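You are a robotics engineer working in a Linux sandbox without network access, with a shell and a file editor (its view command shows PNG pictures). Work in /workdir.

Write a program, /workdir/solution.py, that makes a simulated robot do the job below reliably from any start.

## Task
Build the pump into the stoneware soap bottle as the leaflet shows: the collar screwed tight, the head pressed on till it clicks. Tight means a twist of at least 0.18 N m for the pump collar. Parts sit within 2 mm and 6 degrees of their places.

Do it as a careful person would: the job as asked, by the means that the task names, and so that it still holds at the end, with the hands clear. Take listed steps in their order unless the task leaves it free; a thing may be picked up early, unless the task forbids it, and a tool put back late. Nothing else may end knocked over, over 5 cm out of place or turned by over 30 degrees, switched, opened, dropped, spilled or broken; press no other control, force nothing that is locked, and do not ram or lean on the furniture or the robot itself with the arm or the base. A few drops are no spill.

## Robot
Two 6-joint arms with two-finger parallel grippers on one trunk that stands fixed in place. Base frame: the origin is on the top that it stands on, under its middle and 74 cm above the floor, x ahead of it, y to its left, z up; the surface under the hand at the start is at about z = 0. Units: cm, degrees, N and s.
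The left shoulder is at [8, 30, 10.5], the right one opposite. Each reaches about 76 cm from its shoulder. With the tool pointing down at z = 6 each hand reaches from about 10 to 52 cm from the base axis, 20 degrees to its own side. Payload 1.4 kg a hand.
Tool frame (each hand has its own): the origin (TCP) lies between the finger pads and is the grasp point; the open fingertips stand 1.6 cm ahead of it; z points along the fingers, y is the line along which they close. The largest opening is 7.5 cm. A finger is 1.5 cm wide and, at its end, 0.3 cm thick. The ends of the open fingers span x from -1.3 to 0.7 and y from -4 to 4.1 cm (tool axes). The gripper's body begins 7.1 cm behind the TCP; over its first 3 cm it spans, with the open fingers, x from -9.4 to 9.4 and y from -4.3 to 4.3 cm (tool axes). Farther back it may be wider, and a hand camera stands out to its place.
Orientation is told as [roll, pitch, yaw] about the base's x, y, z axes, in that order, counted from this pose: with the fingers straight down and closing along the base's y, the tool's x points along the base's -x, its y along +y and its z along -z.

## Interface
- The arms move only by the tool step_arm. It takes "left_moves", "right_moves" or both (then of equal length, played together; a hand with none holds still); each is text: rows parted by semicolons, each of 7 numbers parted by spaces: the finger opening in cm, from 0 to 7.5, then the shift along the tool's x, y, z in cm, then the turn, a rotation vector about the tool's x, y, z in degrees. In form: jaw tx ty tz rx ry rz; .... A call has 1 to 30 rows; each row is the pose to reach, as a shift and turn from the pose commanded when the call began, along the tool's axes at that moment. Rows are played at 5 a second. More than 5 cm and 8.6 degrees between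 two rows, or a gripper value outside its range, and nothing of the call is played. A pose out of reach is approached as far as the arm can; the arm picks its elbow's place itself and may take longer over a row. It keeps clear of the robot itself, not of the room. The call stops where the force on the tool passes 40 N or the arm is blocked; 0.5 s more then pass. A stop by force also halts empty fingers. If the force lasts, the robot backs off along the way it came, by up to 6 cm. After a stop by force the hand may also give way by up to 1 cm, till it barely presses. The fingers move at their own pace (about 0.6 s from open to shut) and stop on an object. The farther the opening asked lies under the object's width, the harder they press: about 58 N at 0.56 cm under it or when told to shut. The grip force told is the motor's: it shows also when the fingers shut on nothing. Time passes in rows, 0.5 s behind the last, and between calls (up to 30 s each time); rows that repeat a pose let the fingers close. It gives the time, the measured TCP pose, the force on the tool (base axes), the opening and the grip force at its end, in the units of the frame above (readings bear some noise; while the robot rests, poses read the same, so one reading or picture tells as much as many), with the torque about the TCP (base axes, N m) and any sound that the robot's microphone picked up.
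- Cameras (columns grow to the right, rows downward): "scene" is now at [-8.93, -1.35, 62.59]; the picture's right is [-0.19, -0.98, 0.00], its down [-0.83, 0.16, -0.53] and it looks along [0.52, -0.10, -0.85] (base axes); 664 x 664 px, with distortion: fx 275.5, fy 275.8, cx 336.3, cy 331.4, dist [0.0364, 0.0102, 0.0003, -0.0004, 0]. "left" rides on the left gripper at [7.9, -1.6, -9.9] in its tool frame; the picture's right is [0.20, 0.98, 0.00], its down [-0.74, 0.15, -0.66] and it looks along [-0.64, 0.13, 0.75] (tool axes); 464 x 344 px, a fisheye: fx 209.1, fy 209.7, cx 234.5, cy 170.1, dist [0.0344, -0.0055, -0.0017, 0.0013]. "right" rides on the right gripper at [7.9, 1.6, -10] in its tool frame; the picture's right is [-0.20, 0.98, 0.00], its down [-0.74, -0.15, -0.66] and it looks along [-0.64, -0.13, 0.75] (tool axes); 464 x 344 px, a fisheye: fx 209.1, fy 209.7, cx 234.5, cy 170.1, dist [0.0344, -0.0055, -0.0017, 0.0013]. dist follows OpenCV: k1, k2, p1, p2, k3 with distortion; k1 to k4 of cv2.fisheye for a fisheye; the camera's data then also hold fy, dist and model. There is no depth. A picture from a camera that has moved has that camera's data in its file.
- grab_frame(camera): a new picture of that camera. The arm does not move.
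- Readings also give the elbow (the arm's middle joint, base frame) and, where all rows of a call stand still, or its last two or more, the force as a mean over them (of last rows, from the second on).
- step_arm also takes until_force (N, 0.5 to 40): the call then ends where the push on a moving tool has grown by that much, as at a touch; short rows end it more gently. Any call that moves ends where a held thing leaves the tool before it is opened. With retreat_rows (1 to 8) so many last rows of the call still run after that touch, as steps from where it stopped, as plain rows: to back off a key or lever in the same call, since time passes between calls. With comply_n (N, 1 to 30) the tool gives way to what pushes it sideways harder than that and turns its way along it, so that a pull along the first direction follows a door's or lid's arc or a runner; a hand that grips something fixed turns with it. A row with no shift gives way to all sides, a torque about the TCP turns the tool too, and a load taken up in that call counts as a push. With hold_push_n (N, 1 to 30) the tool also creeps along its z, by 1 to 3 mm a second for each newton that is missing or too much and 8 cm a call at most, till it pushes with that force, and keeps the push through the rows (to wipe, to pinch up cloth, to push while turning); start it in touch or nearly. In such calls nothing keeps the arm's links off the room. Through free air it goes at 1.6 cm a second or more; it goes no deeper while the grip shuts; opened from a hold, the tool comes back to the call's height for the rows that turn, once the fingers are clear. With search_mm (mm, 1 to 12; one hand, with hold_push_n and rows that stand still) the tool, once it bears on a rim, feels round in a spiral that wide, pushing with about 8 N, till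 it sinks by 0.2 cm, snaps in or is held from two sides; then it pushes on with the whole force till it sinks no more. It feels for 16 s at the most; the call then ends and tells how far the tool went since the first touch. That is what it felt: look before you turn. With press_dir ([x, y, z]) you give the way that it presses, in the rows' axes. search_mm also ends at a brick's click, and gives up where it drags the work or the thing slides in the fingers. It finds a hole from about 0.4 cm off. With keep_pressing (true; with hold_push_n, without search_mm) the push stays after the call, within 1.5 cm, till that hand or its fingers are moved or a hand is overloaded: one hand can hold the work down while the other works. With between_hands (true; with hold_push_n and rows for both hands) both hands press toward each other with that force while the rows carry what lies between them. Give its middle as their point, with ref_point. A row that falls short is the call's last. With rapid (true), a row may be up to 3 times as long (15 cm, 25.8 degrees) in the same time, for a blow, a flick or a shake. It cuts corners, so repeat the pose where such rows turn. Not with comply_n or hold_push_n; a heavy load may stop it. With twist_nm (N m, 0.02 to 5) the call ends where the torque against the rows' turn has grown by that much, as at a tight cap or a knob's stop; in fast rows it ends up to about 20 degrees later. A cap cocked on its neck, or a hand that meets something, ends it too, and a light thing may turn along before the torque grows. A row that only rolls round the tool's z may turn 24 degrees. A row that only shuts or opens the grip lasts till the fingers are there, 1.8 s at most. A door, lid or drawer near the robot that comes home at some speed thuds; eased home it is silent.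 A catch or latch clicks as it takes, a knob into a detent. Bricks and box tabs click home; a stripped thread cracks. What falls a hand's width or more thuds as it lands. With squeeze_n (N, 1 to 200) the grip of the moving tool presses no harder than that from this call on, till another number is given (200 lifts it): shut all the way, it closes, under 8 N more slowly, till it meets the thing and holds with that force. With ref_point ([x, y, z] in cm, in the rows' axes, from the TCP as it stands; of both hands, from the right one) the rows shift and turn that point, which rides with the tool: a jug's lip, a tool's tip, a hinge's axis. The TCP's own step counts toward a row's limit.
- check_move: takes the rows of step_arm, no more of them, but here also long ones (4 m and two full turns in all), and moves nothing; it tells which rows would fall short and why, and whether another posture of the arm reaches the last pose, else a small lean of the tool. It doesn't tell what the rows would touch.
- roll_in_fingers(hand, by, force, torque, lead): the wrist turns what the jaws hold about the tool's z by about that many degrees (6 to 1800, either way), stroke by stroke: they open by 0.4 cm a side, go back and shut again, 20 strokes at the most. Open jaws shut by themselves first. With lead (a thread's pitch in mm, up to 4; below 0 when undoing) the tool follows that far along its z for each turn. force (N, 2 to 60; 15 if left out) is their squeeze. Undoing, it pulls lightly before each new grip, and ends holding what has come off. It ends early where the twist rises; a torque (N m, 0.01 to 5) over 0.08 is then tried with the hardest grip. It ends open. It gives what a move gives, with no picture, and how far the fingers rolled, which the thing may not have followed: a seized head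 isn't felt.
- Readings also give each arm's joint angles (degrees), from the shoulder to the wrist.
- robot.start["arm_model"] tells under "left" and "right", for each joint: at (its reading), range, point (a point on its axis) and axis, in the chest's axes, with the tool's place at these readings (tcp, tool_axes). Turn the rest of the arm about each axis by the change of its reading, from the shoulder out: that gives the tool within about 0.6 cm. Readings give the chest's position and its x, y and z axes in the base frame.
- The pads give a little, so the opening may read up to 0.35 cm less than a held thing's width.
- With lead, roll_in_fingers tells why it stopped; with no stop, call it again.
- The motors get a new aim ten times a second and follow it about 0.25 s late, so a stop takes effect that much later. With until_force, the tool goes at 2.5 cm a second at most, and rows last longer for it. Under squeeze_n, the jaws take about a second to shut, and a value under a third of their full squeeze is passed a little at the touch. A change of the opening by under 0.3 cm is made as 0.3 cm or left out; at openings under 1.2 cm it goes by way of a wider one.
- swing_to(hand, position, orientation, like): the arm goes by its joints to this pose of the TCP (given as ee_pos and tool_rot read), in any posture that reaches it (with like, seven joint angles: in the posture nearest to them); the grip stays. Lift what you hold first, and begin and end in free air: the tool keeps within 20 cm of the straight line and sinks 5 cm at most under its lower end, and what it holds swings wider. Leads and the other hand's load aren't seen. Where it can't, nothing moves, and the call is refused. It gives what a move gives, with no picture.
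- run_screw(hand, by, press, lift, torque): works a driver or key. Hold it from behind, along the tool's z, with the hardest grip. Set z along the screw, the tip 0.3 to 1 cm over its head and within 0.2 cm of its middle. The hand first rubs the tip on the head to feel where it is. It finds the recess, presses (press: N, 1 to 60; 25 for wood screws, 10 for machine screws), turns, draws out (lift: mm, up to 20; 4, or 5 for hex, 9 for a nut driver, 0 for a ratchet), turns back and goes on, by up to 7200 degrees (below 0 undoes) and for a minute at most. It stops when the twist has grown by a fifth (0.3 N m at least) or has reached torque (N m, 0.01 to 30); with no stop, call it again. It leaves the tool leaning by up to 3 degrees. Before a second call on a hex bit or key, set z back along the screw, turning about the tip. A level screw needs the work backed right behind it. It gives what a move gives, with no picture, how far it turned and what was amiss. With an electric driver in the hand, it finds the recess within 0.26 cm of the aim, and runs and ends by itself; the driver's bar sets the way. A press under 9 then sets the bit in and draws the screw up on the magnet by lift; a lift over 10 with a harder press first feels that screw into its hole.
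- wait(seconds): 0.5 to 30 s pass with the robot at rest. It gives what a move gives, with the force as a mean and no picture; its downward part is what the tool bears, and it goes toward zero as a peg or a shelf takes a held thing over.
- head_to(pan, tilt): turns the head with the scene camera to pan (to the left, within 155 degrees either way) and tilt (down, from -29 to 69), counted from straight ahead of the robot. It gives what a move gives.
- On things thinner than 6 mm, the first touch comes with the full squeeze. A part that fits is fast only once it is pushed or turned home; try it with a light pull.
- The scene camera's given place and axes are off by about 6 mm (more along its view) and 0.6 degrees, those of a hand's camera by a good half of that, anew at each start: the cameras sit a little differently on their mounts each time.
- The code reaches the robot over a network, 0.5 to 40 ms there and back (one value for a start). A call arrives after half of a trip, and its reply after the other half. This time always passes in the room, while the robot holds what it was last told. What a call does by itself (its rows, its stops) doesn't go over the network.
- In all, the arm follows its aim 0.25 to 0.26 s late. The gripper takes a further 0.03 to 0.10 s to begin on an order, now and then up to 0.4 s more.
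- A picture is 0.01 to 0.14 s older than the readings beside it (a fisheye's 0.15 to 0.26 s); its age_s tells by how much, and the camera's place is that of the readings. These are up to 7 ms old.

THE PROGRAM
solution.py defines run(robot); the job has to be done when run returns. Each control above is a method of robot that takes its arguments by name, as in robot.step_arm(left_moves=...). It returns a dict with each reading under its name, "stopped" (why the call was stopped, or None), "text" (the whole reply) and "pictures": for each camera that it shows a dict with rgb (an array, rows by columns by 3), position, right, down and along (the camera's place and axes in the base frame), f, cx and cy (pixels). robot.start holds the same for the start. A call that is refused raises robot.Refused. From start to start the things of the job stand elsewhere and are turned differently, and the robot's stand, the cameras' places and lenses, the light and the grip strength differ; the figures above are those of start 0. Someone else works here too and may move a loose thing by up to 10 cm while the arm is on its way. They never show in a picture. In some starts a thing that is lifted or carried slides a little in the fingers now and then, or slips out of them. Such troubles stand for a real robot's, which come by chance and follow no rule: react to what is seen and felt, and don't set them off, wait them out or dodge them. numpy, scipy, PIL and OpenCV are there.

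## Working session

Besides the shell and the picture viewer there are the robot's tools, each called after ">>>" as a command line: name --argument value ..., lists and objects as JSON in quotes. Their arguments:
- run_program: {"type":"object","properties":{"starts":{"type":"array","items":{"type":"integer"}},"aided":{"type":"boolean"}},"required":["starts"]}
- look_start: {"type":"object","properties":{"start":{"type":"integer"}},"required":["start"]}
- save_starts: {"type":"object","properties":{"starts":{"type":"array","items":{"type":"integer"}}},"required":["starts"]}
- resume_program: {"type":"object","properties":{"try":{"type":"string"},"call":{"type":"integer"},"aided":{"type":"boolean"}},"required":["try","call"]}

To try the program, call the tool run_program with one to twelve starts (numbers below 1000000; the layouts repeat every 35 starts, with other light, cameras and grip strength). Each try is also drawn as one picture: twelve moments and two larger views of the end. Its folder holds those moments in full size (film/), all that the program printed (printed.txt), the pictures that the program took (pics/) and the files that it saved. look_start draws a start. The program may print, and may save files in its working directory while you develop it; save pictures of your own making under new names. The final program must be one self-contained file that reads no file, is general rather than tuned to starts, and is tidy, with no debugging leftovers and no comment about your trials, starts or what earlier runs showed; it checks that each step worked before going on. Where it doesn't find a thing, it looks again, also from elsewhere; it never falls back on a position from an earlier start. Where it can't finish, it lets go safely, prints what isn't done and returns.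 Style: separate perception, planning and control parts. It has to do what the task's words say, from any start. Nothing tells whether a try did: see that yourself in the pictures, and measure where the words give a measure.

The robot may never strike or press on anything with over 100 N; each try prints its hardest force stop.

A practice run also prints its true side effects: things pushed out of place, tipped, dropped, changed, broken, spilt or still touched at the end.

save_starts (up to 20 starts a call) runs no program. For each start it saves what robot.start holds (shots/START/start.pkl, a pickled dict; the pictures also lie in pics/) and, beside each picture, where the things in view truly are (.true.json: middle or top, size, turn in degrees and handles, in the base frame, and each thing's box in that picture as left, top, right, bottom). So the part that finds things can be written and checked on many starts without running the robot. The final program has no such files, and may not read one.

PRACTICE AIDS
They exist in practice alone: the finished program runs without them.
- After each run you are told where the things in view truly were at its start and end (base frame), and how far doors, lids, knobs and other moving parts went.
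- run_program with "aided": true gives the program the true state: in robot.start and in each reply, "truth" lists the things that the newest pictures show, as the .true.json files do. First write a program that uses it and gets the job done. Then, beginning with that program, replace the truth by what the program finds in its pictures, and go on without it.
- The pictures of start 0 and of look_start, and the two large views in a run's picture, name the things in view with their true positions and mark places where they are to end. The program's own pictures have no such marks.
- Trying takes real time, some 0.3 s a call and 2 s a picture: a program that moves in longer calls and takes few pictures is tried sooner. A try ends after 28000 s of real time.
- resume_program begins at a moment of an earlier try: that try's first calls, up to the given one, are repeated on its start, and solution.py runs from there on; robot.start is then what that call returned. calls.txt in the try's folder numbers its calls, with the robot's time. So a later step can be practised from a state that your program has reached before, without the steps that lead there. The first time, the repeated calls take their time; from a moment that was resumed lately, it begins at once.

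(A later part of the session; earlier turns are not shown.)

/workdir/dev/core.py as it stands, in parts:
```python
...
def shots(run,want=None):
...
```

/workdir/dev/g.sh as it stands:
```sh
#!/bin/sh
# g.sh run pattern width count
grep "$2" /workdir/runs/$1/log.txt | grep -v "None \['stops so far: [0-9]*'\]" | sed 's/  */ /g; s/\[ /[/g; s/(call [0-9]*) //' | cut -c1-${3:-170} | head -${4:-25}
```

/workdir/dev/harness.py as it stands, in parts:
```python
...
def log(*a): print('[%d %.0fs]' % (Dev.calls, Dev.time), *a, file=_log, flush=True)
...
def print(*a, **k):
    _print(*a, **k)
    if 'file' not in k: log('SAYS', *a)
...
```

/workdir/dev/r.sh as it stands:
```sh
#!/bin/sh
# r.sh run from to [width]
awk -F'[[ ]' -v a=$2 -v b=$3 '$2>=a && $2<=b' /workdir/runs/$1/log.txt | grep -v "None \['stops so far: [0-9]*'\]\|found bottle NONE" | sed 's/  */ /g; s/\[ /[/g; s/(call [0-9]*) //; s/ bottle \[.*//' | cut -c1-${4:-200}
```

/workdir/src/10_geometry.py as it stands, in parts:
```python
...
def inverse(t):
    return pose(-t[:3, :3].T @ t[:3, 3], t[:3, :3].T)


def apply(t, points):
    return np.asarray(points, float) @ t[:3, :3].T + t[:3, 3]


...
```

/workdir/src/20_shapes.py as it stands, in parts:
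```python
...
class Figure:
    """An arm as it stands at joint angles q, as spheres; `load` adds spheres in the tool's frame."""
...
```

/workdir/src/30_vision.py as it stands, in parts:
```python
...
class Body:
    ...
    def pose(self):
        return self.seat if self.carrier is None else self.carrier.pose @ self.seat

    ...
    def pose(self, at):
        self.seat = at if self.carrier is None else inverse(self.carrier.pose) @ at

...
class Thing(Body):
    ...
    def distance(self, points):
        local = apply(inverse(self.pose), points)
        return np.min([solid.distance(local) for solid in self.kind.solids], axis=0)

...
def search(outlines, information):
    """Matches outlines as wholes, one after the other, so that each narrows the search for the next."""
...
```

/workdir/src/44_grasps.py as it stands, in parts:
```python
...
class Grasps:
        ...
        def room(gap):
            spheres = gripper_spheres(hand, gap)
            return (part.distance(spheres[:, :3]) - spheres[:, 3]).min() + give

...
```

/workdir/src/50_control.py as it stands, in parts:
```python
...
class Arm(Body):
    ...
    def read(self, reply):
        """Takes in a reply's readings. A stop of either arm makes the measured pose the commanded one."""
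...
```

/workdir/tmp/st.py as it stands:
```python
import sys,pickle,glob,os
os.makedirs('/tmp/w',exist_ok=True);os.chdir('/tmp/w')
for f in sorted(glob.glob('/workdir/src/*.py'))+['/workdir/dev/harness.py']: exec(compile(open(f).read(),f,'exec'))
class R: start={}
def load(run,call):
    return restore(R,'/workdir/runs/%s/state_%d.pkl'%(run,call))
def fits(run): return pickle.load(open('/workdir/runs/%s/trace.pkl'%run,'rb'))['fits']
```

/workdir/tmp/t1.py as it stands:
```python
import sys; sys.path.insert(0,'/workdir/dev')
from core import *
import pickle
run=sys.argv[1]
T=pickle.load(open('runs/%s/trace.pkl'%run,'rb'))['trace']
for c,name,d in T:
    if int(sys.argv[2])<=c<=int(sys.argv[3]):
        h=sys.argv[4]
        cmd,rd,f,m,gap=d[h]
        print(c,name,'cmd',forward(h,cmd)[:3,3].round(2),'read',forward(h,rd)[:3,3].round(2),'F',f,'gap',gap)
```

```bash
cd /workdir && cat src/50_control.py; python3 - <<'E'
exec(open('/workdir/tmp/st.py').read())
run='041_start147'
job=load(run,192)
T=pickle.load(open('/workdir/runs/%s/trace.pkl'%run,'rb'))['trace']
S=pickle.load(open('/workdir/runs/%s/shots.pkl'%run,'rb'))
s=S[84]; a=s['arms']['right']; print(a['angles'],a['base'][:3,3])
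g=job.room.things['gasket']; print(g.position, job.room.things['barrel'].pose[:3,3])
base=a['base']
for q in (a['angles'],np.array([30,40,-19,63,-4,37.])):
    f=Figure('right',base,q,4.2); d=g.distance(f.spheres[:,:3])-f.spheres[:,3]; i=d.argmin(); print(d.min(),i,len(d),f.spheres[i], apply(inverse(f.tool),g.position))
for c,n,d in T:
    if 203<=c<=212: print(c,n,d['right'][1][:3,3],d['right'][2],d['right'][4], d['left'][1][:3,3])
E
```

```text
# ======================================================================================
# CONTROL: moving soft arms with sticky joints to where they are wanted
# ======================================================================================


PUSH = np.array([0, 0, -1.0, 0, 0, 0])  # a wrench of one newton downwards


class Trouble(Exception):
    """A step did not work."""


class Slipped(Trouble):
    """A held part has left an arm's fingers."""

    def __init__(self, arm):
        super().__init__(f"the {arm.release().kind.name} has slipped out of the fingers")
        self.arm = arm


class Missed(Trouble):
    """The fingers have not got hold of a thing."""


class BottleLost(Trouble):
    """The bottle is not where it was thought to be."""


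class Lost(Trouble):
    """A part is not where it was thought to be, as some pictures show."""

    def __init__(self, message, pictures=()):
        super().__init__(message)
        self.pictures = list(pictures)


def excess(error):
    """How far a weighed error of the tool goes beyond its tolerances (1 is just within): across, upright, turned."""
    return np.array([np.linalg.norm(error[:2]), abs(error[2]), np.linalg.norm(error[3:])])


class Arm(Body):
    """One arm. It keeps count of the pose commanded, since the robot's rows are relative to it."""

    FRICTION = np.array([0.35, 0.3, 0.4, 0.6, 0.65, 0.62])  # degrees by which an unloaded joint trails
    LOAD_FRICTION = 0.14  # the share of a joint's torque that is lost as well
    JERK = np.array([0.11, 0.14, 0.16, 0.14, 0.15, 0.17])  # scatter of a small step, degrees

    def __init__(self, link, hand, start):
        self.link, self.hand = link, hand
        self.calibration = Calibration(hand, self._joints_in(start))
        self.drag = np.zeros((2, 6))  # learnt: how much more each joint trails, forwards and backwards
        self.command, self.jaw = None, 7.5
        self.held, self.pinch, self.truing = None, None, np.eye(4)
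        self.read(start)

    def _joints_in(self, reply):
        """The joint angles of a reply, refined by the TCP's place, which is told more finely."""
        side = SIDE[self.hand]
        q = (np.delete(reply[self.hand + "_joint angles"], 2) - [0, 0, 90, 0, 90, 0]) * [-side, 1, 1, 1, side, -side]
        points, axes, tool = chain(self.hand, q)
        rates = twists_about(axes, points, tool[:3, 3])[:3]
        miss = reply[self.hand + "_ee_pos"] - tool[:3, 3]
        return q + rates.T @ np.linalg.solve(rates @ rates.T + 0.05 * np.eye(3), miss)

    def read(self, reply):
        """Takes in a reply's readings. A stop of either arm makes the measured pose the commanded one."""
        self.reading = self._joints_in(reply)
        self.gap = reply[self.hand + "_finger_gap"]
        self.force = np.array(reply[self.hand + "_contact_force"])
        self.moment = np.array(reply[self.hand + "_moment"])
        if self.command is None or reply.get("stopped"):
            self.command, self.counted = self.reading, False
        self.update()

    def update(self):
        self.lag = self.command - self.reading
        self.base = self.truing @ self.calibration.base
        self.angles = self.reading + self.calibration.errors(self.reading, self.lag)
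        self.standing = self.figure(self.angles)
        self.tool = self.seat = self.standing.tool

    def true_to(self, tool=None):
        """Takes the tool to be where a picture has just shown it; with None, forgets that."""
        self.truing = np.eye(4) if tool is None else tool @ inverse(self.tool) @ self.truing
        self.update()

    def figure(self, q, gap=None, loaded=True):
        load = None
        if loaded and self.held is not None:
            shell = apply(self.held.seat, self.held.kind.shell)
            load = np.pad(shell, ((0, 0), (0, 1)), constant_values=0.1)
        return Figure(self.hand, self.base, q, self.gap if gap is None else gap, load)

    def recount(self):
        """In free air: gives the arm an absolute command, so that the count is right again."""
        reading, tool = self.reading, forward(self.hand, self.reading)
        turn = Rotation.from_matrix(tool[:3, :3] @ TOOL_DOWN).as_euler("xyz", degrees=True)
        reply = self.link.call("swing_to", hand=self.hand, position=tool[:3, 3].tolist(), orientation=turn.tolist())
        if reply and not reply["stopped"]:
            self.command, self.counted = reading, True
            self.update()

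    def play(self, commands, **options):
        """Plays joint commands as rows; tells whether all of them were played."""
        rows = []
        for command in commands:
            last = rows[-1] if rows else self.command
            step = difference(forward(self.hand, command), forward(self.hand, last))
            count = int(max(np.linalg.norm(step[:3]) / 3.6, np.linalg.norm(step[3:]) / 7.2)) + 1
            rows += list(np.linspace(last, command, count + 1)[1:])
        for first in range(0, len(rows), 30):
            back = inverse(forward(self.hand, self.command))
            steps = [back @ forward(self.hand, row) for row in rows[first:first + 30]]
            text = ";".join(" ".join(f"{v:.4f}" for v in (self.jaw, *t[:3, 3], *rotvec(t))) for t in steps)
            before, lag, self.command = self.command, self.lag, rows[first:first + 30][-1]
            reply = self.link.call("step_arm", **{self.hand + "_moves": text}, **options)
            if reply is None:
                self.command = before
                self.update()
                return False
            fell_short = "out of reach" in reply["text"] and not reply["stopped"]
            if fell_short:
                self.command, self.counted = self.reading + lag, False
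                self.update()
            for arm in self.link.arms.values():
                arm.check_grip(reply["stopped"] or "")
            if fell_short or reply["stopped"]:
                return False
        return True

    def check_grip(self, stop):
        if self.held and (self.gap < max(0.07, self.pinch.width - 0.7) or "left the tool" in stop):
            raise Slipped(self)

    @property
    def feels_empty(self):
        """Whether the fingers have shut as far as they were told to. Rubber may still be between them."""
        return self.gap < self.jaw + 0.07

    def hold(self, thing, pinch):
        thing.ride(self)
        self.held, self.pinch = thing, pinch

    def release(self):
        thing, self.held = self.held, None
        thing.ride(None)
        return thing

    def trail(self, angles, way):
        """By how many degrees the joints trail their command when they turn these ways (+1, 0, -1)."""
        load = np.abs(weight_torques(self.hand, angles)) * self.LOAD_FRICTION / STIFFNESS
        return way * (self.FRICTION + load + np.where(way > 0, *self.drag))

    def _learn(self, way, start):
        """After a free move: joints that followed show their friction, those that stuck a lower bound of it."""
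        excess = way * (self.lag - self.trail(self.angles, way))
        followed = way * (self.reading - start) > 0.12
        change = np.where(followed, 0.25 * np.clip(excess, -0.4, 0.4), 0.3 * np.clip(excess, 0, 0.4))
        self.drag = np.clip(self.drag + change * np.array([way > 0, way < 0]), -0.3, 0.7)

    def _command_for(self, angles, lag):
        reading = angles - self.calibration.errors(angles - self.calibration.values[12:18], lag)
        return np.clip(reading + lag, JOINT_LOW, JOINT_HIGH)

    def effort(self, angles, wrench):
        """How far the commands must lead for the tool to exert this force (N) and torque (N m)."""
        points, axes, tool = chain(self.hand, angles)
        return twists_about(axes, points, tool[:3, 3]).T @ (wrench / np.repeat([100 * RAD, 1], 3)) / STIFFNESS

    def follow(self, path, pace=2.5, hold=1, wrench=None, **options):
        """Moves through joint angles, pace cm a row, each joint led by as much as it trails."""
        commands, last, lag, start = [], self.angles, self.lag, self.reading
        for angles in path:
            count = int(sweep(angles - last) / 1.75 / pace) + 1
            for point in np.linspace(last, angles, count + 1)[1:]:
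                low, high = self.trail(point, -np.ones(6)), self.trail(point, np.ones(6))
                lag = np.clip(lag + 8 * (angles - last) / count, low, high)
                commands.append(self._command_for(point, lag + (0 if wrench is None else self.effort(point, wrench))))
            last = angles
        done = self.play(commands + commands[-1:] * hold, **options)
        if done and wrench is None:
            self._learn((np.abs(self.reading - start) > 2) * (1 * (lag == high) - (lag == low)), start)
        return done

    def press(self, wrench, rows=3):
        """Builds up a force on what the tool touches, without moving."""
        lead = self.effort(self.angles, wrench)
        return self.play([self.command + lead * min(1, (k + 1) / rows) for k in range(rows + 1)])

    def relax(self):
        """Takes the force off."""
        return self.play([self.command - self.lag * share for share in (0.35, 0.7, 1, 1)])

    def line(self, target, pace=0.8, **options):
        """Moves the tool along a straight line."""
        start, back = self.tool, inverse(self.base)
        way = difference(target, start)
        count = int(max(np.linalg.norm(way[:3]) / 0.5, np.linalg.norm(way[3:]) / 4) / max(1, pace / 0.5)) + 1
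        path = [backward(self.hand, back @ moved(start, way * k / count)) for k in range(1, count + 1)]
        return all(q is not None for q in path) and self.follow(path, pace=max(pace, 1.5), **options)

    def rates(self, point):
        """How a point of the tool moves, and the tool turns, for one degree of each joint."""
        points, axes, _ = chain(self.hand, self.angles)
        return twists_about(axes @ self.base[:3, :3].T, apply(self.base, points), point)

    def shift(self, step, run_up=0.0, free=True):
        """Turns some joints by step and lets the others rest. A stuck joint can't make a very
        small step, so it may first go back by run_up."""
        way, start = np.sign(step), self.reading
        lag = np.where(way == 0, np.clip(self.lag, -0.3 * self.FRICTION, 0.3 * self.FRICTION), self.trail(self.angles, way))
        goal = self._command_for(self.angles + step, lag)
        short = np.abs(step) < run_up
        back = goal - short * (step + way * run_up + self.trail(self.angles, way) - self.trail(self.angles, -way))
        done = self.play([back, back, goal, goal, goal][2 * np.array_equal(back, goal):])
        if done and free:
            self._learn(way * ~short, start)
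        return done

    def dip(self, depth):
        """Lowers the tool by the shoulder alone: its arc is nearly upright, and adds no scatter sideways."""
        return self.shift(np.eye(6)[1] * depth / -self.rates(self.position)[2, 1], free=depth < 0)

    def nudge(self, twist, point, gauge):
        """One small step that moves a point of the tool by twist. Every joint that breaks loose
        adds scatter, so it uses the set of joints that is expected to leave the least error."""
        rates, wanted = gauge @ self.rates(point), gauge @ twist
        scatter = self.JERK ** 2 * (rates ** 2).sum(0) + 0.02
        best = np.inf, None
        for choice in range(1, 64):
            used = choice >> np.arange(6) & 1
            part = rates * used
            step = np.linalg.solve(part.T @ part + 0.05 * np.eye(6), part.T @ wanted)
            cost = ((part @ step - wanted) ** 2).sum() + scatter @ used + 0.05 * step @ step
            if cost < best[0]:
                best = cost, step
        return self.shift(best[1], run_up=0.3)

    def gauge(self, across, upright, turn):
        """Weighs an error of the tool against these tolerances; across is taken across the shoulder's arc."""
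        arc = self.rates(self.position)[:3, 1]
        return block_diag(np.vstack([np.c_[np.eye(2), -arc[:2] / arc[2]] / across, UP / upright]), np.eye(3) / turn)

    def miss(self, target, point):
        """The twist that takes a point (in the tool's frame) to where target has it."""
        return np.r_[apply(target, point) - apply(self.tool, point), difference(target, self.tool)[3:]]

    def settle(self, target, point, gauge, tries=8):
        """Nudges the tool till it is at target as gauge counts."""
        for _ in range(tries):
            twist = self.miss(target, point)
            errors = excess(gauge @ twist)
            turn_first = np.repeat([1, 4 if errors[2] > 1 else 1], 3)[:, None]
            if errors.max() < 1 or not self.nudge(twist, apply(self.tool, point), gauge * turn_first):
                break

    def fingers(self, opening, squeeze=None, rows=2):
        self.jaw = float(np.clip(opening, 0, 7.5))
        return self.play([self.command] * rows, **({} if squeeze is None else {"squeeze_n": squeeze}))


class Link:
    """The connection to the robot; it passes each reply's readings on to the arms."""

    def __init__(self, robot):
        self.robot = robot
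        self.arms = {hand: Arm(self, hand, robot.start) for hand in SIDE}
        self.sounds = []
        self.crowdings = 0  # how often the robot has held an arm back from the other one

    def call(self, name, **arguments):
        """The reply, or None if the robot refused."""
        try:
            reply = getattr(self.robot, name)(**arguments)
        except self.robot.Refused:
            return None
        if "left_ee_pos" in reply:
            self.sounds += [sound for sound in ("snap", "click", "thud") if sound in reply["text"]]
            self.crowdings += "meet the other arm" in reply["text"]
            for arm in self.arms.values():
                arm.read(reply)
        return reply
[ 30.11  40.26 -26.01  70.29  -4.55  35.91] [-1.23  0.29  0.06]
[37.83 10.28 11.58] [51.32 -7.88  1.56]
11.653727604299554 147 166 [41.69 -3.86 13.86  1.9 ] [ 4.39 16.59 -5.38]
11.474348479971741 147 166 [41.69 -3.84 11.02  1.9 ] [ 4.28 16.48 -8.02]Traceback (most recent call last):
  File "<stdin>", line 12, in <module>
IndexError: too many indices for array: array is 1-dimensional, but 2 were indexed
```

```bash
cd /workdir && cat runs/041_start147/printed.txt; for d in runs/0[2-4]*; do if [ -f $d/log.txt ]; then n=$(grep -c "thud" $d/log.txt); if [ $n -gt 0 ]; then echo "$d: $(grep -A1 thud $d/log.txt | grep -v '^--' | sed 's/NOTE step_arm None//; s/stops so far: [0-9]*//' | cut -c1-60 | tr '\n' ' ' | cut -c1-260)"; fi; fi; done | grep -v "^runs/04[01]" | tail -30
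```

```text
the gasket has slipped out of the fingers
the fingers did not get hold of the gasket
the gasket has slipped out of the fingers
the fingers did not get hold of the gasket
the ball has slipped out of the fingers
the spring has slipped out of the fingers
The pump is built.
runs/020_start8: [94 165s] NOTE step_arm stopped in row 22 (left hand): the h [94 165s] SAYS the barrel slipped out of the fingers 
runs/021_start2: [522 900s] NOTE step_arm stopped in row 12 (right hand): the [522 900s] SAYS the head slipped out of the fingers 
runs/021_start21: [588 907s]  ['heard: thud', ''] [589 908s]  [''] 
runs/021_start22: [274 488s] NOTE step_arm stopped in row 6 (right hand): the  [274 488s] SAYS the spring slipped out of the fingers 
runs/024_start23: [232 385s]  ['heard: thud'] [236 392s]   measured #38 pics [117] | bottle 0.87/104 t0.0  
runs/033_start29: [129 223s] NOTE step_arm stopped in row 10 (right hand): the [129 223s] SAYS the barrel slipped out of the fingers 
runs/035_start123: [627 987s] NOTE step_arm stopped in row 2 (left hand): the h [631 990s]   measured #79 pics [211, 212] | bottle 0.90/117  
runs/036_start141: [55 103s] NOTE step_arm stopped in row 1 (right hand): the h [55 103s] SAYS the gasket slipped out of the fingers 
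runs/036_start144: [289 431s]  ['heard: thud'] [289 431s] DROPPED ball [34.49 -6.5  11.9 ] 
runs/036_start146: [58 108s]  ['heard: thud'] [58 108s] DROPPED gasket [35.97  0.97 17.84] [190 312s]  ['heard: thud'] [190 312s] DROPPED ball [31.45 25.13 17.98] 
runs/036_start149: [225 412s]  ['heard: thud'] [225 412s] DROPPED spring [ 29.17 -20.7   13.95] [430 658s]  ['heard: thud'] [431 660s] SAYS the spring was heard to fall 
runs/036_start157: [53 96s]  ['heard: thud'] [53 96s] DROPPED gasket [32.28 18.94 11.01] 
runs/036_start160: [432 756s]  ['heard: thud'] [432 756s] DROPPED spring [33.42 18.62 13.88] 
```

```bash
cd /workdir && python3 - <<'E'
import glob,re,collections
import numpy as np
prev={'barrel':'gasket','ball':'barrel','collar':'piston','head':'collar'}
out=collections.defaultdict(list)
for f in sorted(glob.glob('runs/0[23][0-9]_*/log.txt')+glob.glob('runs/04*/log.txt')):
    if f<'runs/024': continue
    step=None;seq=[]
    for l in open(f):
        m=re.search(r'CHECKPOINT (\w+)',l)
        if m: step=m.group(1); seq=[]; continue
        if step in prev and 'measured' in l and '| bottle' in l and seq is not None:
            m=re.search(r'\| %s ([\d.]+)/(\d+)'%prev[step],l)
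            if m: seq.append((float(m.group(1)),int(m.group(2))))
            if len(seq)==2: out[step].append((max(seq[0][0],seq[1][0]),seq,f[5:-8])); seq=None
for k,v in out.items():
    print(k,len(v)); 
    for x in sorted(v)[:4]: print('  ',x)
    print('  first:',sorted(x[1][0] for x in v)[:8])
E
```

```text
barrel 52
   (0.13, [(0.13, 82), (0.1, 123)], '041_start147')
   (0.43, [(0.43, 91), (0.35, 91)], '024_start54')
   (0.45, [(0.43, 27), (0.45, 73)], '024_start66')
   (0.49, [(0.17, 62), (0.49, 70)], '033_start49')
  first: [(0.0, 0), (0.0, 0), (0.0, 0), (0.13, 82), (0.17, 62), (0.43, 27), (0.43, 91), (0.46, 99)]
ball 51
   (0.34, [(0.34, 93), (0.34, 166)], '033_start53')
   (0.59, [(0.46, 79), (0.59, 168)], '024_start24')
   (0.59, [(0.59, 83), (0.59, 161)], '041_start147')
   (0.61, [(0.57, 101), (0.61, 174)], '035_start138')
  first: [(0.34, 93), (0.46, 79), (0.54, 65), (0.55, 102), (0.56, 65), (0.56, 101), (0.57, 69), (0.57, 101)]
collar 39
   (0.54, [(0.52, 39), (0.54, 93)], '035_start129')
   (0.55, [(0.34, 35), (0.55, 83)], '024_start48')
   (0.57, [(0.44, 31), (0.57, 76)], '025_start11')
   (0.58, [(0.49, 42), (0.58, 42)], '033_start38')
  first: [(0.34, 35), (0.42, 35), (0.44, 31), (0.47, 29), (0.48, 28), (0.49, 42), (0.5, 33), (0.52, 39)]
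head 34
   (0.0, [(0.0, 0), (0.0, 27)], '035_start108')
   (0.61, [(0.6, 115), (0.61, 235)], '025_start4')
   (0.63, [(0.55, 80), (0.63, 205)], '024_start34')
   (0.65, [(0.0, 0), (0.65, 125)], '035_start127')
  first: [(0.0, 0), (0.0, 0), (0.54, 58), (0.55, 80), (0.6, 115), (0.62, 115), (0.68, 124), (0.69, 68)]
```

```bash
cd /workdir && python3 - <<'E'
import pickle,numpy as np
np.set_printoptions(precision=2,suppress=True,linewidth=200)
for run in ('041_start146','041_start108'):
    S=pickle.load(open('runs/%s/shots.pkl'%run,'rb'))
    last=None
    for i,s in enumerate(S):
        t=s['truth'].get('blue work board'); b=s['truth'].get('stoneware bottle')
        v=(t['centre'],t['yaw'],b['centre'])
        if v!=last: print(run,i,s['call'],v); last=v
E
```

```text
041_start146 0 0 ([31.6, -2.7, 2.4], -82.0, [39.9, 3.7, 6.4])
041_start146 63 131 ([31.6, -2.7, 2.4], -82.0, [40.0, 3.7, 6.5])
041_start146 65 140 ([31.6, -2.7, 2.4], -82.0, [40.0, 3.8, 6.5])
041_start146 67 149 ([31.6, -2.7, 2.4], -82.0, [40.2, 3.9, 6.5])
041_start146 71 167 ([31.6, -2.6, 2.4], -82.0, [40.1, 3.8, 6.4])
041_start146 83 204 ([31.4, -2.5, 2.4], -83.0, [39.9, 3.8, 6.4])
041_start108 0 0 ([27.9, -8.7, 2.4], -91.0, [30.5, -13.8, 6.4])
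041_start108 60 153 ([27.9, -8.7, 2.4], -91.0, [30.5, -13.9, 6.4])
041_start108 122 304 ([27.9, -8.7, 2.4], -91.0, [30.5, -14.0, 6.5])
041_start108 124 313 ([27.9, -8.7, 2.4], -91.0, [30.5, -13.9, 6.4])
041_start108 128 331 ([27.9, -8.7, 2.4], -91.0, [30.6, -14.0, 6.4])
041_start108 151 405 ([27.9, -8.7, 2.4], -91.0, [30.7, -14.2, 6.5])
041_start108 153 414 ([27.9, -8.7, 2.4], -91.0, [30.8, -14.2, 6.5])
041_start108 155 423 ([27.9, -8.7, 2.4], -91.0, [30.9, -14.2, 6.5])
041_start108 157 432 ([27.9, -8.7, 2.4], -91.0, [31.1, -14.3, 6.5])
041_start108 159 441 ([27.9, -8.7, 2.4], -91.0, [31.2, -14.3, 6.5])
041_start108 161 450 ([27.9, -8.7, 2.4], -91.0, [31.3, -14.3, 6.6])
041_start108 163 459 ([27.9, -8.7, 2.4], -91.0, [31.4, -14.3, 6.6])
041_start108 165 472 ([27.9, -8.7, 2.4], -91.0, [31.2, -14.2, 6.4])
041_start108 180 509 ([27.9, -8.7, 2.4], -91.0, [31.2, -14.4, 6.5])
041_start108 184 527 ([27.9, -8.7, 2.4], -91.0, [31.3, -14.5, 6.5])
041_start108 186 536 ([27.9, -8.7, 2.4], -91.0, [31.4, -14.6, 6.5])
041_start108 188 545 ([27.9, -8.7, 2.4], -91.0, [31.5, -14.7, 6.6])
041_start108 190 554 ([27.9, -8.7, 2.4], -91.0, [31.3, -14.5, 6.4])
```

```bash
cd /workdir && sh dev/r.sh 041_start146 100 206 200 | grep -v "rival\|fill\|newcomer" | cut -c1-200 | sed 's/| bottle [^|]*//' | head -50
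```

```text
[100 158s] before grip barrel pad off [0.02 0.04 0.02] gap 4.17 q [5. 16. 19. 58. 1. 72.] lag [0.13 0.05 0.09 -0.13 0.48 0.08]
[101 161s] gripped barrel pad off [0.02 0.04 0.02] gap 2.81 q [5. 16. 19. 58. 1. 72.] lag [0.13 0.05 0.09 -0.13 0.48 0.08]
[107 174s] measured #12 pics [53] | gasket 0.57/77 t1.0 err [0.14 0.5 -0.1 ]
[113 184s] measured #13 pics [55, 56] | gasket 0.63/72 t1.0 err [0.13 0.5 -0.1 ] | barrel 0.52/412 t1.2 err [-0.21 0.08 0.28]
[117 188s] measured #14 pics [57, 58] | gasket 0.63/64 t1.0 err [0.14 0.5 -0.11] | barrel 0.60/412 t0.6 err [-0.18 -0.01 0.16]
[117 188s] gate barrel off [-0.07 0.16 0.07] turn [0.57 -0.01 0. ] gap 2.81 TRUE barrel origin [0.2 0.6 12.21] tilt 0 yaw 93.0
[121 192s] measured #15 pics [59, 60] | gasket 0.69/109 t0.9 err [0.04 0.36 0.01] | barrel 0.49/279 t1.0 err [0.1 0.31 -0.08]
[121 192s] gate barrel off [0.32 0.54 -0.07] turn [-0.06 -0.97 -0. ] gap 2.81 TRUE barrel origin [0.3 0.6 5.5] tilt 1 yaw 93.0
[128 199s] measured #16 pics [61, 62] | gasket 0.61/129 t0.9 err [0.04 0.31 -0.07] | barrel 0.49/294 t0.8 err [0.1 0.35 -0.06]
[128 199s] gate barrel off [0. 0. 0.05] turn [0.21 -0.75 -0. ] gap 2.81 TRUE barrel origin [0. 0. 5.6] tilt 1 yaw 93.0
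[132 203s] measured #17 pics [63, 64] | gasket 0.65/105 t0.9 err [-0.09 0.24 -0.09] | barrel 0.48/254 t2.7 err [0.07 0.34 -0.16] T2
[132 203s] gate barrel off [0.1 -0.06 1.14] turn [2.52 -1.05 -0. ] gap 2.81 TRUE barrel origin [0.1 0. 5. ] tilt 2 yaw 92.0
[141 212s] measured #18 pics [65, 66] | gasket 0.68/92 t1.0 err [-0.12 0.2 -0.1 ] T2 | barrel 0.50/250 t2.6 err [-0.04 0.3 -0.16] T2
[141 212s] gate barrel off [0.03 -0.05 1.04] turn [2.48 -0.83 -0. ] gap 2.81 TRUE barrel origin [0.2 0. 4.91] tilt 2 yaw 92.0
[150 222s] measured #19 pics [67, 68] | gasket 0.64/86 t1.0 err [-0.24 0.21 -0.21] T3 | barrel 0.50/245 t2.4 err [-0.04 0.24 -0.24] T2
[150 222s] gate barrel off [0.04 0.05 0.96] turn [2.04 -1.31 -0. ] gap 2.81 TRUE barrel origin [0.1 0.1 4.91] tilt 2 yaw 91.0
[159 232s] measured #20 pics [69, 70] | gasket 0.22/86 t1.0 err [-0.34 0.04 -0.2 ] T3 | barrel 0.52/257 t1.9 err [-0.01 0.18 -0.18] T2
[159 232s] gate barrel off [0.05 0.04 0.92] turn [1.62 -1.02 -0. ] gap 2.81 TRUE barrel origin [0.1 0.2 4.81] tilt 2 yaw 91.0
[168 242s] measured #21 pics [71, 72] | gasket 0.15/98 t1.0 err [-0.28 0.01 -0.08] | barrel 0.50/243 t0.8 err [0.08 0.42 -0.17]
[168 242s] gate barrel off [0.08 0.23 0.74] turn [0.67 -0.4 -0. ] gap 2.81 TRUE barrel origin [0.1 0.3 4.71] tilt 1 yaw 90.0
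[174 248s] measured #22 pics [73, 74] | gasket 0.60/89 t0.9 err [-0.16 0.39 -0.14] | barrel 0.51/211 t0.6 err [0. 0.37 -0.15]
[174 248s] gate barrel off [-0.02 -0.04 -0.04] turn [-0.28 -0.49 0. ] gap 2.81 TRUE barrel origin [0.1 0. 3.91] tilt 1 yaw 90.0
[180 254s] measured #23 pics [75, 76] | barrel 0.54/148 t0.2 err [0.12 0.37 -0.06]
[180 254s] SEAT barrel [0.03 -0.06 0.14] TRUE barrel origin [-0.1 0. 1. ] tilt 0 yaw 87.0
[180 254s] CHECKPOINT ball 180
[186 270s] WAY ball cost 0.3 left 0 lean 23 open 2.5 cpu 47
[201 298s] before grip ball pad off [0.01 0.07 -0.39] gap 2.48 q [-66. 42. -25. 64. 19. -65.] lag [0.02 -1.78 -0.03 -0.09 0.18 -0.15]
[202 302s] gripped ball pad off [-0.1 0.21 -0.35] gap 1.16 q [-66. 42. -25. 64. 20. -65.] lag [0.1 -1.67 -0.13 -0.39 0. -0.24]
```

```bash
cd /workdir && sed -n 184,206p runs/041_start146/calls.txt | tr '\n' ';' | cut -c1-700; echo; python3 tmp/t1.py 041_start146 186 206 left | cut -c1-200; for d in runs/0[23][0-9]_* runs/04*; do [ -f $d/log.txt ] && printf "%s " $(grep -c "gate barrel" $d/log.txt); done
```

```text
184 264.0 s grab_frame;185 270.1 s step_arm;186 270.1 s grab_frame;187 271.7 s grab_frame;188 278.3 s step_arm;189 279.4 s step_arm;190 279.4 s grab_frame;191 286.2 s step_arm;192 286.2 s grab_frame;193 287.5 s step_arm;194 288.6 s step_arm;195 290.1 s step_arm;196 291.7 s step_arm;197 292.8 s step_arm;198 294.3 s step_arm;199 295.8 s step_arm;200 297.3 s step_arm;201 298.4 s step_arm;202 301.6 s step_arm;203 303.8 s step_arm;204 304.9 s grab_frame;205 311.9 s step_arm;206 313.9 s step_arm;

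188 step_arm cmd [25.69 31.37 18.42] read [26.02 31.16 18.59] F [ 0.9 -0.1  0.4] gap 3.88
189 step_arm cmd [25.69 31.37 18.42] read [26.03 31.19 18.59] F [-0.8 -0.7  1.3] gap 2.48
191 step_arm cmd [ 26.48 -11.75   6.19] read [ 26.41 -11.58   6.43] F [-0.9  2.9 -1.1] gap 2.48
193 step_arm cmd [ 27.13 -11.22   4.33] read [ 26.73 -11.41   4.77] F [ 0.6 -1.2  1.1] gap 2.48
194 step_arm cmd [ 26.79 -11.37   4.14] read [ 26.78 -11.6    4.63] F [ 0.  -2.   1.4] gap 2.48
195 step_arm cmd [ 26.41 -11.22   4.07] read [ 26.51 -11.36   4.24] F [-0.1 -0.4  0.8] gap 2.48
196 step_arm cmd [ 27.   -11.52   4.98] read [ 26.69 -11.48   4.35] F [ 0.2 -0.5 -1. ] gap 2.48
197 step_arm cmd [ 26.9  -11.65   5.02] read [ 26.65 -11.43   4.35] F [ 0.1  0.7 -1.4] gap 2.48
198 step_arm cmd [ 26.83 -11.5    5.55] read [ 26.66 -11.43   4.39] F [ 0.7 -1.3 -1. ] gap 2.48
199 step_arm cmd [ 26.83 -11.5    5.55] read [ 26.69 -11.4    4.36] F [-0.1  1.1 -1.6] gap 2.48
200 step_arm cmd [ 26.83 -11.6    5.52] read [ 26.62 -11.42   4.11] F [ 0.3 -0.9 -1.1] gap 2.48
201 step_arm cmd [ 26.81 -11.6    5.53] read [ 26.66 -11.41   4.13] F [ 1.   0.7 -0.5] gap 2.48
202 step_arm cmd [ 26.81 -11.6    5.53] read [ 26.58 -11.26   4.17] F [ 0.3 -3.1  0. ] gap 1.16
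203 step_arm cmd [ 27.02 -11.3    7.9 ] read [ 26.56 -11.3    6.65] F [ 0.1  0.4 -1. ] gap 1.09
205 step_arm cmd [29.26 27.01 19.85] read [29.4  27.04 19.96] F [ 1.2 -1.1  1.7] gap 1.09
206 step_arm cmd [26.45 31.03 18.6 ] read [26.61 31.01 18.78] F [1.  0.  1.1] gap 1.09
5 4 10 5 3 0 5 6 5 5 5 6 0 5 5 7 4 3 6 5 4 4 5 6 3 4 4 6 0 4 5 5 5 5 4 4 4 0 5 5 4 3 5 4 5 6 6 4 4 4 0 5 4 6 4 4 5 12 6 0 7 6 0 4 0 0 7 0 0 0 0 0 0 0 0 0 0 0 0 0 0 0 0 0 33 9 4 3 9 3 0 7 
```

```bash
cd /workdir && python3 - <<'E' 2>&1 | tail -30
exec(open('/workdir/tmp/st.py').read())
import re
for d in sorted(glob.glob('/workdir/runs/035*')+glob.glob('/workdir/runs/041*')):
    calls=sorted(int(re.search(r'state_(\d+)',f).group(1)) for f in glob.glob(d+'/state_*.pkl'))
    try: job=load(os.path.basename(d),calls[-1])
    except Exception as e: print(d,e); continue
    print(d[-8:],*[np.round(a.drag,1).ravel() for a in job.arms.values()])
E
sh dev/g.sh 041_start108 "gate barrel\|SAYS" 150 50 | sed 's/turn \[[^]]*\]//; s/gap [0-9.]*//' | tail -38
```

```text
start108 [ 0.  -0.1 -0.1 -0.2 -0.  -0.  -0.1  0.1  0.3 -0.3  0.1  0. ] [ 0.1 -0.  -0.2 -0.   0.  -0.1 -0.   0.   0.4 -0.1 -0.1  0.3]
start118 [ 0.1 -0.  -0.2  0.1 -0.1 -0.1  0.1  0.1  0.5 -0.1  0.   0.2] [-0.  -0.1 -0.2 -0.3 -0.  -0.1 -0.2  0.2  0.3 -0.3  0.1 -0.2]
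start123 [ 0.1 -0.1 -0.  -0.3  0.1 -0.   0.1  0.1  0.3 -0.3  0.   0.2] [ 0.  -0.  -0.3  0.1  0.1  0.2 -0.1  0.2  0.4 -0.2 -0.   0.3]
start127 [-0.  -0.1 -0.1 -0.2  0.2 -0.1  0.1  0.1  0.2 -0.2  0.2  0.3] [ 0.  -0.1 -0.3 -0.2  0.2  0.1  0.1  0.1  0.2 -0.2 -0.  -0.1]
start129 [ 0.  -0.1 -0.2 -0.2  0.  -0.   0.1  0.1  0.1 -0.3 -0.   0.1] [ 0.  -0.1 -0.3 -0.3  0.3 -0.1  0.   0.1  0.1 -0.3  0.   0.3]
start134 [ 0.1 -0.1 -0.3 -0.1 -0.  -0.1  0.1  0.2  0.1 -0.3 -0.1  0.3] [ 0.1 -0.  -0.  -0.2  0.1  0.1  0.2  0.2  0.1  0.   0.1 -0. ]
start135 [-0.  -0.1 -0.1 -0.3 -0.1  0.   0.   0.2  0.2 -0.2 -0.2  0.1] [ 0.1 -0.1 -0.2  0.1  0.1  0.2 -0.   0.1  0.4 -0.2 -0.1  0.3]
start138 [-0.1 -0.1 -0.1 -0.3  0.1 -0.1  0.2  0.3  0.5 -0.3 -0.   0.4] [ 0.  -0.3 -0.  -0.3  0.2 -0.1  0.2  0.1 -0.1  0.   0.1 -0.1]
start108 [ 0.1  0.5  0.4  0.4  0.3  0.2  0.2  0.4 -0.1 -0.1  0.  -0.2] [-0.   0.  -0.2  0.  -0.1 -0.   0.   0.2  0.3 -0.1 -0.1  0.1]
start123 [ 0.1 -0.2 -0.  -0.3 -0.1 -0.1  0.1  0.1  0.  -0.2  0.1 -0. ] [ 0.   0.3  0.1  0.2  0.5 -0.1  0.1  0.2  0.2 -0.1  0.1  0.1]
start135 [ 0.1 -0.3 -0.2 -0.2 -0.1 -0.  -0.  -0.1  0.  -0.2 -0.1  0. ] [ 0.  -0.2  0.  -0.1 -0.   0.2 -0.   0.1  0.1  0.  -0.   0.2]
start141 [ 0.2 -0.2 -0.1  0.1 -0.1  0.2  0.1  0.1  0.3  0.1 -0.1 -0. ] [ 0.1 -0.1 -0.1 -0.2 -0.1 -0.1  0.2  0.2  0.1 -0.3 -0.1  0. ]
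start146 [ 0.  -0.1 -0.2 -0.  -0.1 -0.  -0.   0.1  0.5 -0.1 -0.1 -0.1] [ 0.   0.5 -0.   0.4  0.4  0.1 -0.   0.1  0.2 -0.3 -0.2 -0.1]
start147 [ 0.4 -0.3 -0.3 -0.  -0.1  0.2  0.  -0.   0.2 -0.3  0.2 -0.2] [-0.2 -0.1 -0.2  0.1  0.   0.  -0.1 -0.   0.2 -0.1  0.1  0.2]
start152 [-0.  -0.  -0.1 -0.1  0.  -0.1  0.   0.1  0.1  0.   0.1 -0.1] [ 0.1 -0.1 -0.1 -0.1 -0.  -0.   0.1  0.1  0.  -0.   0.  -0. ]
start157 [ 0.1 -0.  -0.2 -0.2  0.   0.  -0.   0.   0.1 -0.1  0.   0. ] [ 0.  -0.2  0.  -0.1 -0.  -0.1 -0.2 -0.   0.1 -0.1  0.1 -0.3]
[293 502s] gate barrel off [0.08 -0.13 -0.16]   TRUE barrel origin [0.1 -0.1 12.11] tilt 0 yaw -31.0 bottle [30.5, -13.9
[297 507s] gate barrel off [-0.29 0.06 0.21]   TRUE barrel origin [-0.2 0.1 5.71] tilt 1 yaw -31.0 bottle [30.5, -13.9, 6
[301 510s] gate barrel off [0.05 -0.02 0.13]   TRUE barrel origin [0.1 0. 5.6] tilt 1 yaw -31.0 bottle [30.5, -13.9, 6.
[305 513s] gate barrel off [0.03 -0.29 1.28]   TRUE barrel origin [0.1 -0.3 5.11] tilt 2 yaw -31.0 bottle [30.5, -14.0, 
[314 522s] gate barrel off [-0.09 0.01 1.17]   TRUE barrel origin [0. 0. 5.] tilt 0 yaw -32.0 bottle [30.5, -13.9, 6.4] ti
[323 532s] gate barrel off [-0.15 0.01 1.16]   TRUE barrel origin [-0.1 0. 5. ] tilt 2 yaw -33.0 bottle [30.5, -13.9, 6.
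[332 540s] gate barrel off [-0.17 -0.03 1.14]   TRUE barrel origin [-0.1 0. 5. ] tilt 3 yaw -34.0 bottle [30.6, -14.0, 6
[341 549s] gate barrel off [-0.14 0.05 1.14]   TRUE barrel origin [-0.1 0.1 5. ] tilt 3 yaw -35.0 bottle [30.6, -14.0, 6.
[350 559s] gate barrel off [-0.25 -0.05 1.08]   TRUE barrel origin [-0.2 0.1 5. ] tilt 3 yaw -36.0 bottle [30.6, -14.0, 
[359 568s] gate barrel off [-0.29 -0.13 1.06]   TRUE barrel origin [-0.2 0.1 5. ] tilt 3 yaw -38.0 bottle [30.6, -14.0,
[365 576s] SAYS the barrel can't be lined up with the bottle
[383 599s] gate barrel off [-0.15 -0.03 -0.83]   TRUE barrel origin [-0.5 -0.2 11.51] tilt 1 yaw -14.0 bottle [30.6, -14.0
[387 602s] gate barrel off [-0.05 -0.03 -0.04]   TRUE barrel origin [-0.4 -0.1 12.3] tilt 0 yaw -14.0 bottle [30.6, -14
[391 606s] gate barrel off [-0.65 -0.14 -0.33]   TRUE barrel origin [-0.7 -0.2 5.21] tilt 0 yaw -14.0 bottle [30.6, -14.0
[395 609s] gate barrel off [-0.16 -0.07 -0.01]   TRUE barrel origin [-0.2 -0.1 5.5] tilt 1 yaw -14.0 bottle [30.6, -14.
[402 616s] gate barrel off [-0.13 -0.03 -0.03]   TRUE barrel origin [-0.1 -0.1 5.41] tilt 1 yaw -14.0 bottle [30.6, -14
[406 619s] gate barrel off [-0.07 -0.07 1.2 ]   TRUE barrel origin [0. -0.2 5. ] tilt 3 yaw -14.0 bottle [30.7, -14.2, 6
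[415 629s] gate barrel off [-0.06 -0.13 1.16]   TRUE barrel origin [0. -0.2 5. ] tilt 3 yaw -15.0 bottle [30.8, -14.2, 6
[424 637s] gate barrel off [-0.08 -0.13 1.18]   TRUE barrel origin [0.1 -0.2 5. ] tilt 3 yaw -15.0 bottle [30.9, -14.2,
[433 646s] gate barrel off [-0. -0.14 1.18]   TRUE barrel origin [0.2 -0.2 5. ] tilt 4 yaw -16.0 bottle [31.1, -14.3, 6.
[442 655s] gate barrel off [-0.01 -0.2 1.2 ]   TRUE barrel origin [0.2 -0.2 5. ] tilt 3 yaw -16.0 bottle [31.2, -14.3, 
[451 665s] gate barrel off [0. -0.24 1.18]   TRUE barrel origin [0.3 -0.2 4.91] tilt 3 yaw -16.0 bottle [31.3, -14.3, 6
[460 674s] gate barrel off [0.07 -0.12 1.1 ]   TRUE barrel origin [0.3 -0.1 4.91] tilt 3 yaw -16.0 bottle [31.4, -14.3, 
[466 681s] SAYS the barrel can't be lined up with the bottle
[484 699s] gate barrel off [-0.07 -0.09 -1.29]   TRUE barrel origin [0.1 -0.1 11.01] tilt 1 yaw -14.0 bottle [31.2, -14.2
[489 703s] gate barrel off [0.16 -0.01 -0.35]   TRUE barrel origin [0.2 0. 11.91] tilt 0 yaw -14.0 bottle [31.2, -14.2, 
[493 708s] gate barrel off [-0.28 -0.03 -0.4 ]   TRUE barrel origin [-0.3 -0.1 5.1] tilt 1 yaw -14.0 bottle [31.2, -14.2, 
[501 716s] gate barrel off [0.15 0.15 -0.25]   TRUE barrel origin [0.2 0.1 5.31] tilt 2 yaw -13.0 bottle [31.2, -14.2, 
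[506 721s] gate barrel off [0.15 0.03 0.04]   TRUE barrel origin [0.2 0. 5.5] tilt 1 yaw -13.0 bottle [31.2, -14.2, 6.4] 
[510 724s] gate barrel off [-0.23 -0.17 1.26]   TRUE barrel origin [-0.1 -0.2 5. ] tilt 4 yaw -13.0 bottle [31.2, -14.4
[519 732s] gate barrel off [-0.11 -0.09 1.18]   TRUE barrel origin [0. -0.2 4.91] tilt 3 yaw -13.0 bottle [31.2, -14.4,
[528 741s] gate barrel off [-0.09 -0.08 1.13]   TRUE barrel origin [0. -0.1 4.91] tilt 4 yaw -13.0 bottle [31.3, -14.5, 6.
[537 750s] gate barrel off [-0.05 -0.16 1.12]   TRUE barrel origin [0.1 -0.2 4.91] tilt 4 yaw -13.0 bottle [31.4, -14.6, 
[546 760s] gate barrel off [0.03 -0.16 1.08]   TRUE barrel origin [0.2 -0.2 4.71] tilt 4 yaw -13.0 bottle [31.5, -14.7,
[555 769s] gate barrel off [0.03 -0.02 -0.13]   TRUE barrel origin [0. -0.1 3.71] tilt 1 yaw -14.0 bottle [31.3, -14.5, 
[579 812s] SAYS the ball has slipped out of the fingers
[654 945s] SAYS the spring has slipped out of the fingers
[726 1056s] SAYS The pump is built.
```

```bash
cd /workdir && python3 - <<'E'
import glob,re
import numpy as np
rows=[]
for f in sorted(glob.glob('runs/0[23][0-9]_*/log.txt')+glob.glob('runs/04*/log.txt')):
    if f<'runs/024': continue
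    t=open(f).read()
    g=re.findall(r'SEAT gasket \[([^]]*)\] TRUE gasket origin \[([^]]*)\]',t)
    b=re.findall(r'gate barrel off \[([^]]*)\].*TRUE barrel origin \[([^]]*)\] tilt (\d+)',t)
    if not g or not b: continue
    est=np.array(g[-1][0].split(),float); tr=np.array(g[-1][1].split(),float)
    jam=sum(float(x[0].split()[2])>0.5 and 4.4<float(x[1].split()[2])<5.3 for x in b)
    rows.append((jam,f[5:-8],est[0],tr[:2],np.hypot(*tr[:2]).round(2)))
for r in sorted(rows,key=lambda r:-r[0])[:22]: print(*r)
print(len(rows), 'no jam:',[ (r[2],r[4]) for r in rows if r[0]==0])
E
```

```text
19 041_start108 0.41 [-0.3  0.2] 0.36
5 041_start146 0.31 [-0.3 -0.2] 0.36
3 035_start123 0.24 [ 0.1 -0.2] 0.22
3 041_start123 0.19 [-0.2  0.2] 0.28
3 041_start157 0.16 [0.  0.2] 0.2
2 024_start16 0.17 [0.1 0.1] 0.14
2 024_start23 0.11 [0.1 0. ] 0.1
2 024_start48 0.09 [0. 0.] 0.0
2 024_start54 0.05 [ 0.  -0.1] 0.1
2 025_start11 0.06 [ 0.1 -0.1] 0.14
2 035_start135 0.02 [0. 0.] 0.0
2 035_start138 0.04 [0.  0.1] 0.1
2 036_start144 0.33 [0.1 0.3] 0.32
2 036_start146 0.09 [-0.1  0. ] 0.1
2 036_start160 0.04 [0. 0.] 0.0
1 024_start24 0.21 [ 0.1 -0.2] 0.22
1 024_start34 0.06 [ 0.  -0.1] 0.1
1 025_start27 0.08 [-0.1  0. ] 0.1
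1 025_start4 0.1 [0.  0.1] 0.1
1 033_start30 0.04 [0.1 0. ] 0.1
1 033_start45 0.03 [0. 0.] 0.0
1 033_start51 0.03 [0. 0.] 0.0
52 no jam: [(np.float64(0.03), np.float64(0.0)), (np.float64(0.18), np.float64(0.14)), (np.float64(0.1), np.float64(0.1)), (np.float64(0.15), np.float64(0.1)), (np.float64(0.04), np.float64(0.0)), (np.float64(0.02), np.float64(0.0)), (np.float64(0.04), np.float64(0.0)), (np.float64(0.05), np.float64(0.1)), (np.float64(0.05), np.float64(0.1)), (np.float64(0.02), np.float64(0.1)), (np.float64(0.03), np.float64(0.1)), (np.float64(0.05), np.float64(0.0)), (np.float64(0.01), np.float64(0.0)), (np.float64(0.02), np.float64(0.0)), (np.float64(0.05), np.float64(0.1)), (np.float64(0.15), np.float64(0.0)), (np.float64(0.1), np.float64(0.0)), (np.float64(0.04), np.float64(0.0)), (np.float64(0.05), np.float64(0.0)), (np.float64(0.05), np.float64(0.0)), (np.float64(0.06), np.float64(0.1)), (np.float64(0.04), np.float64(0.1)), (np.float64(0.07), np.float64(0.14)), (np.float64(0.08), np.float64(0.1)), (np.float64(0.14), np.float64(0.1))]
```

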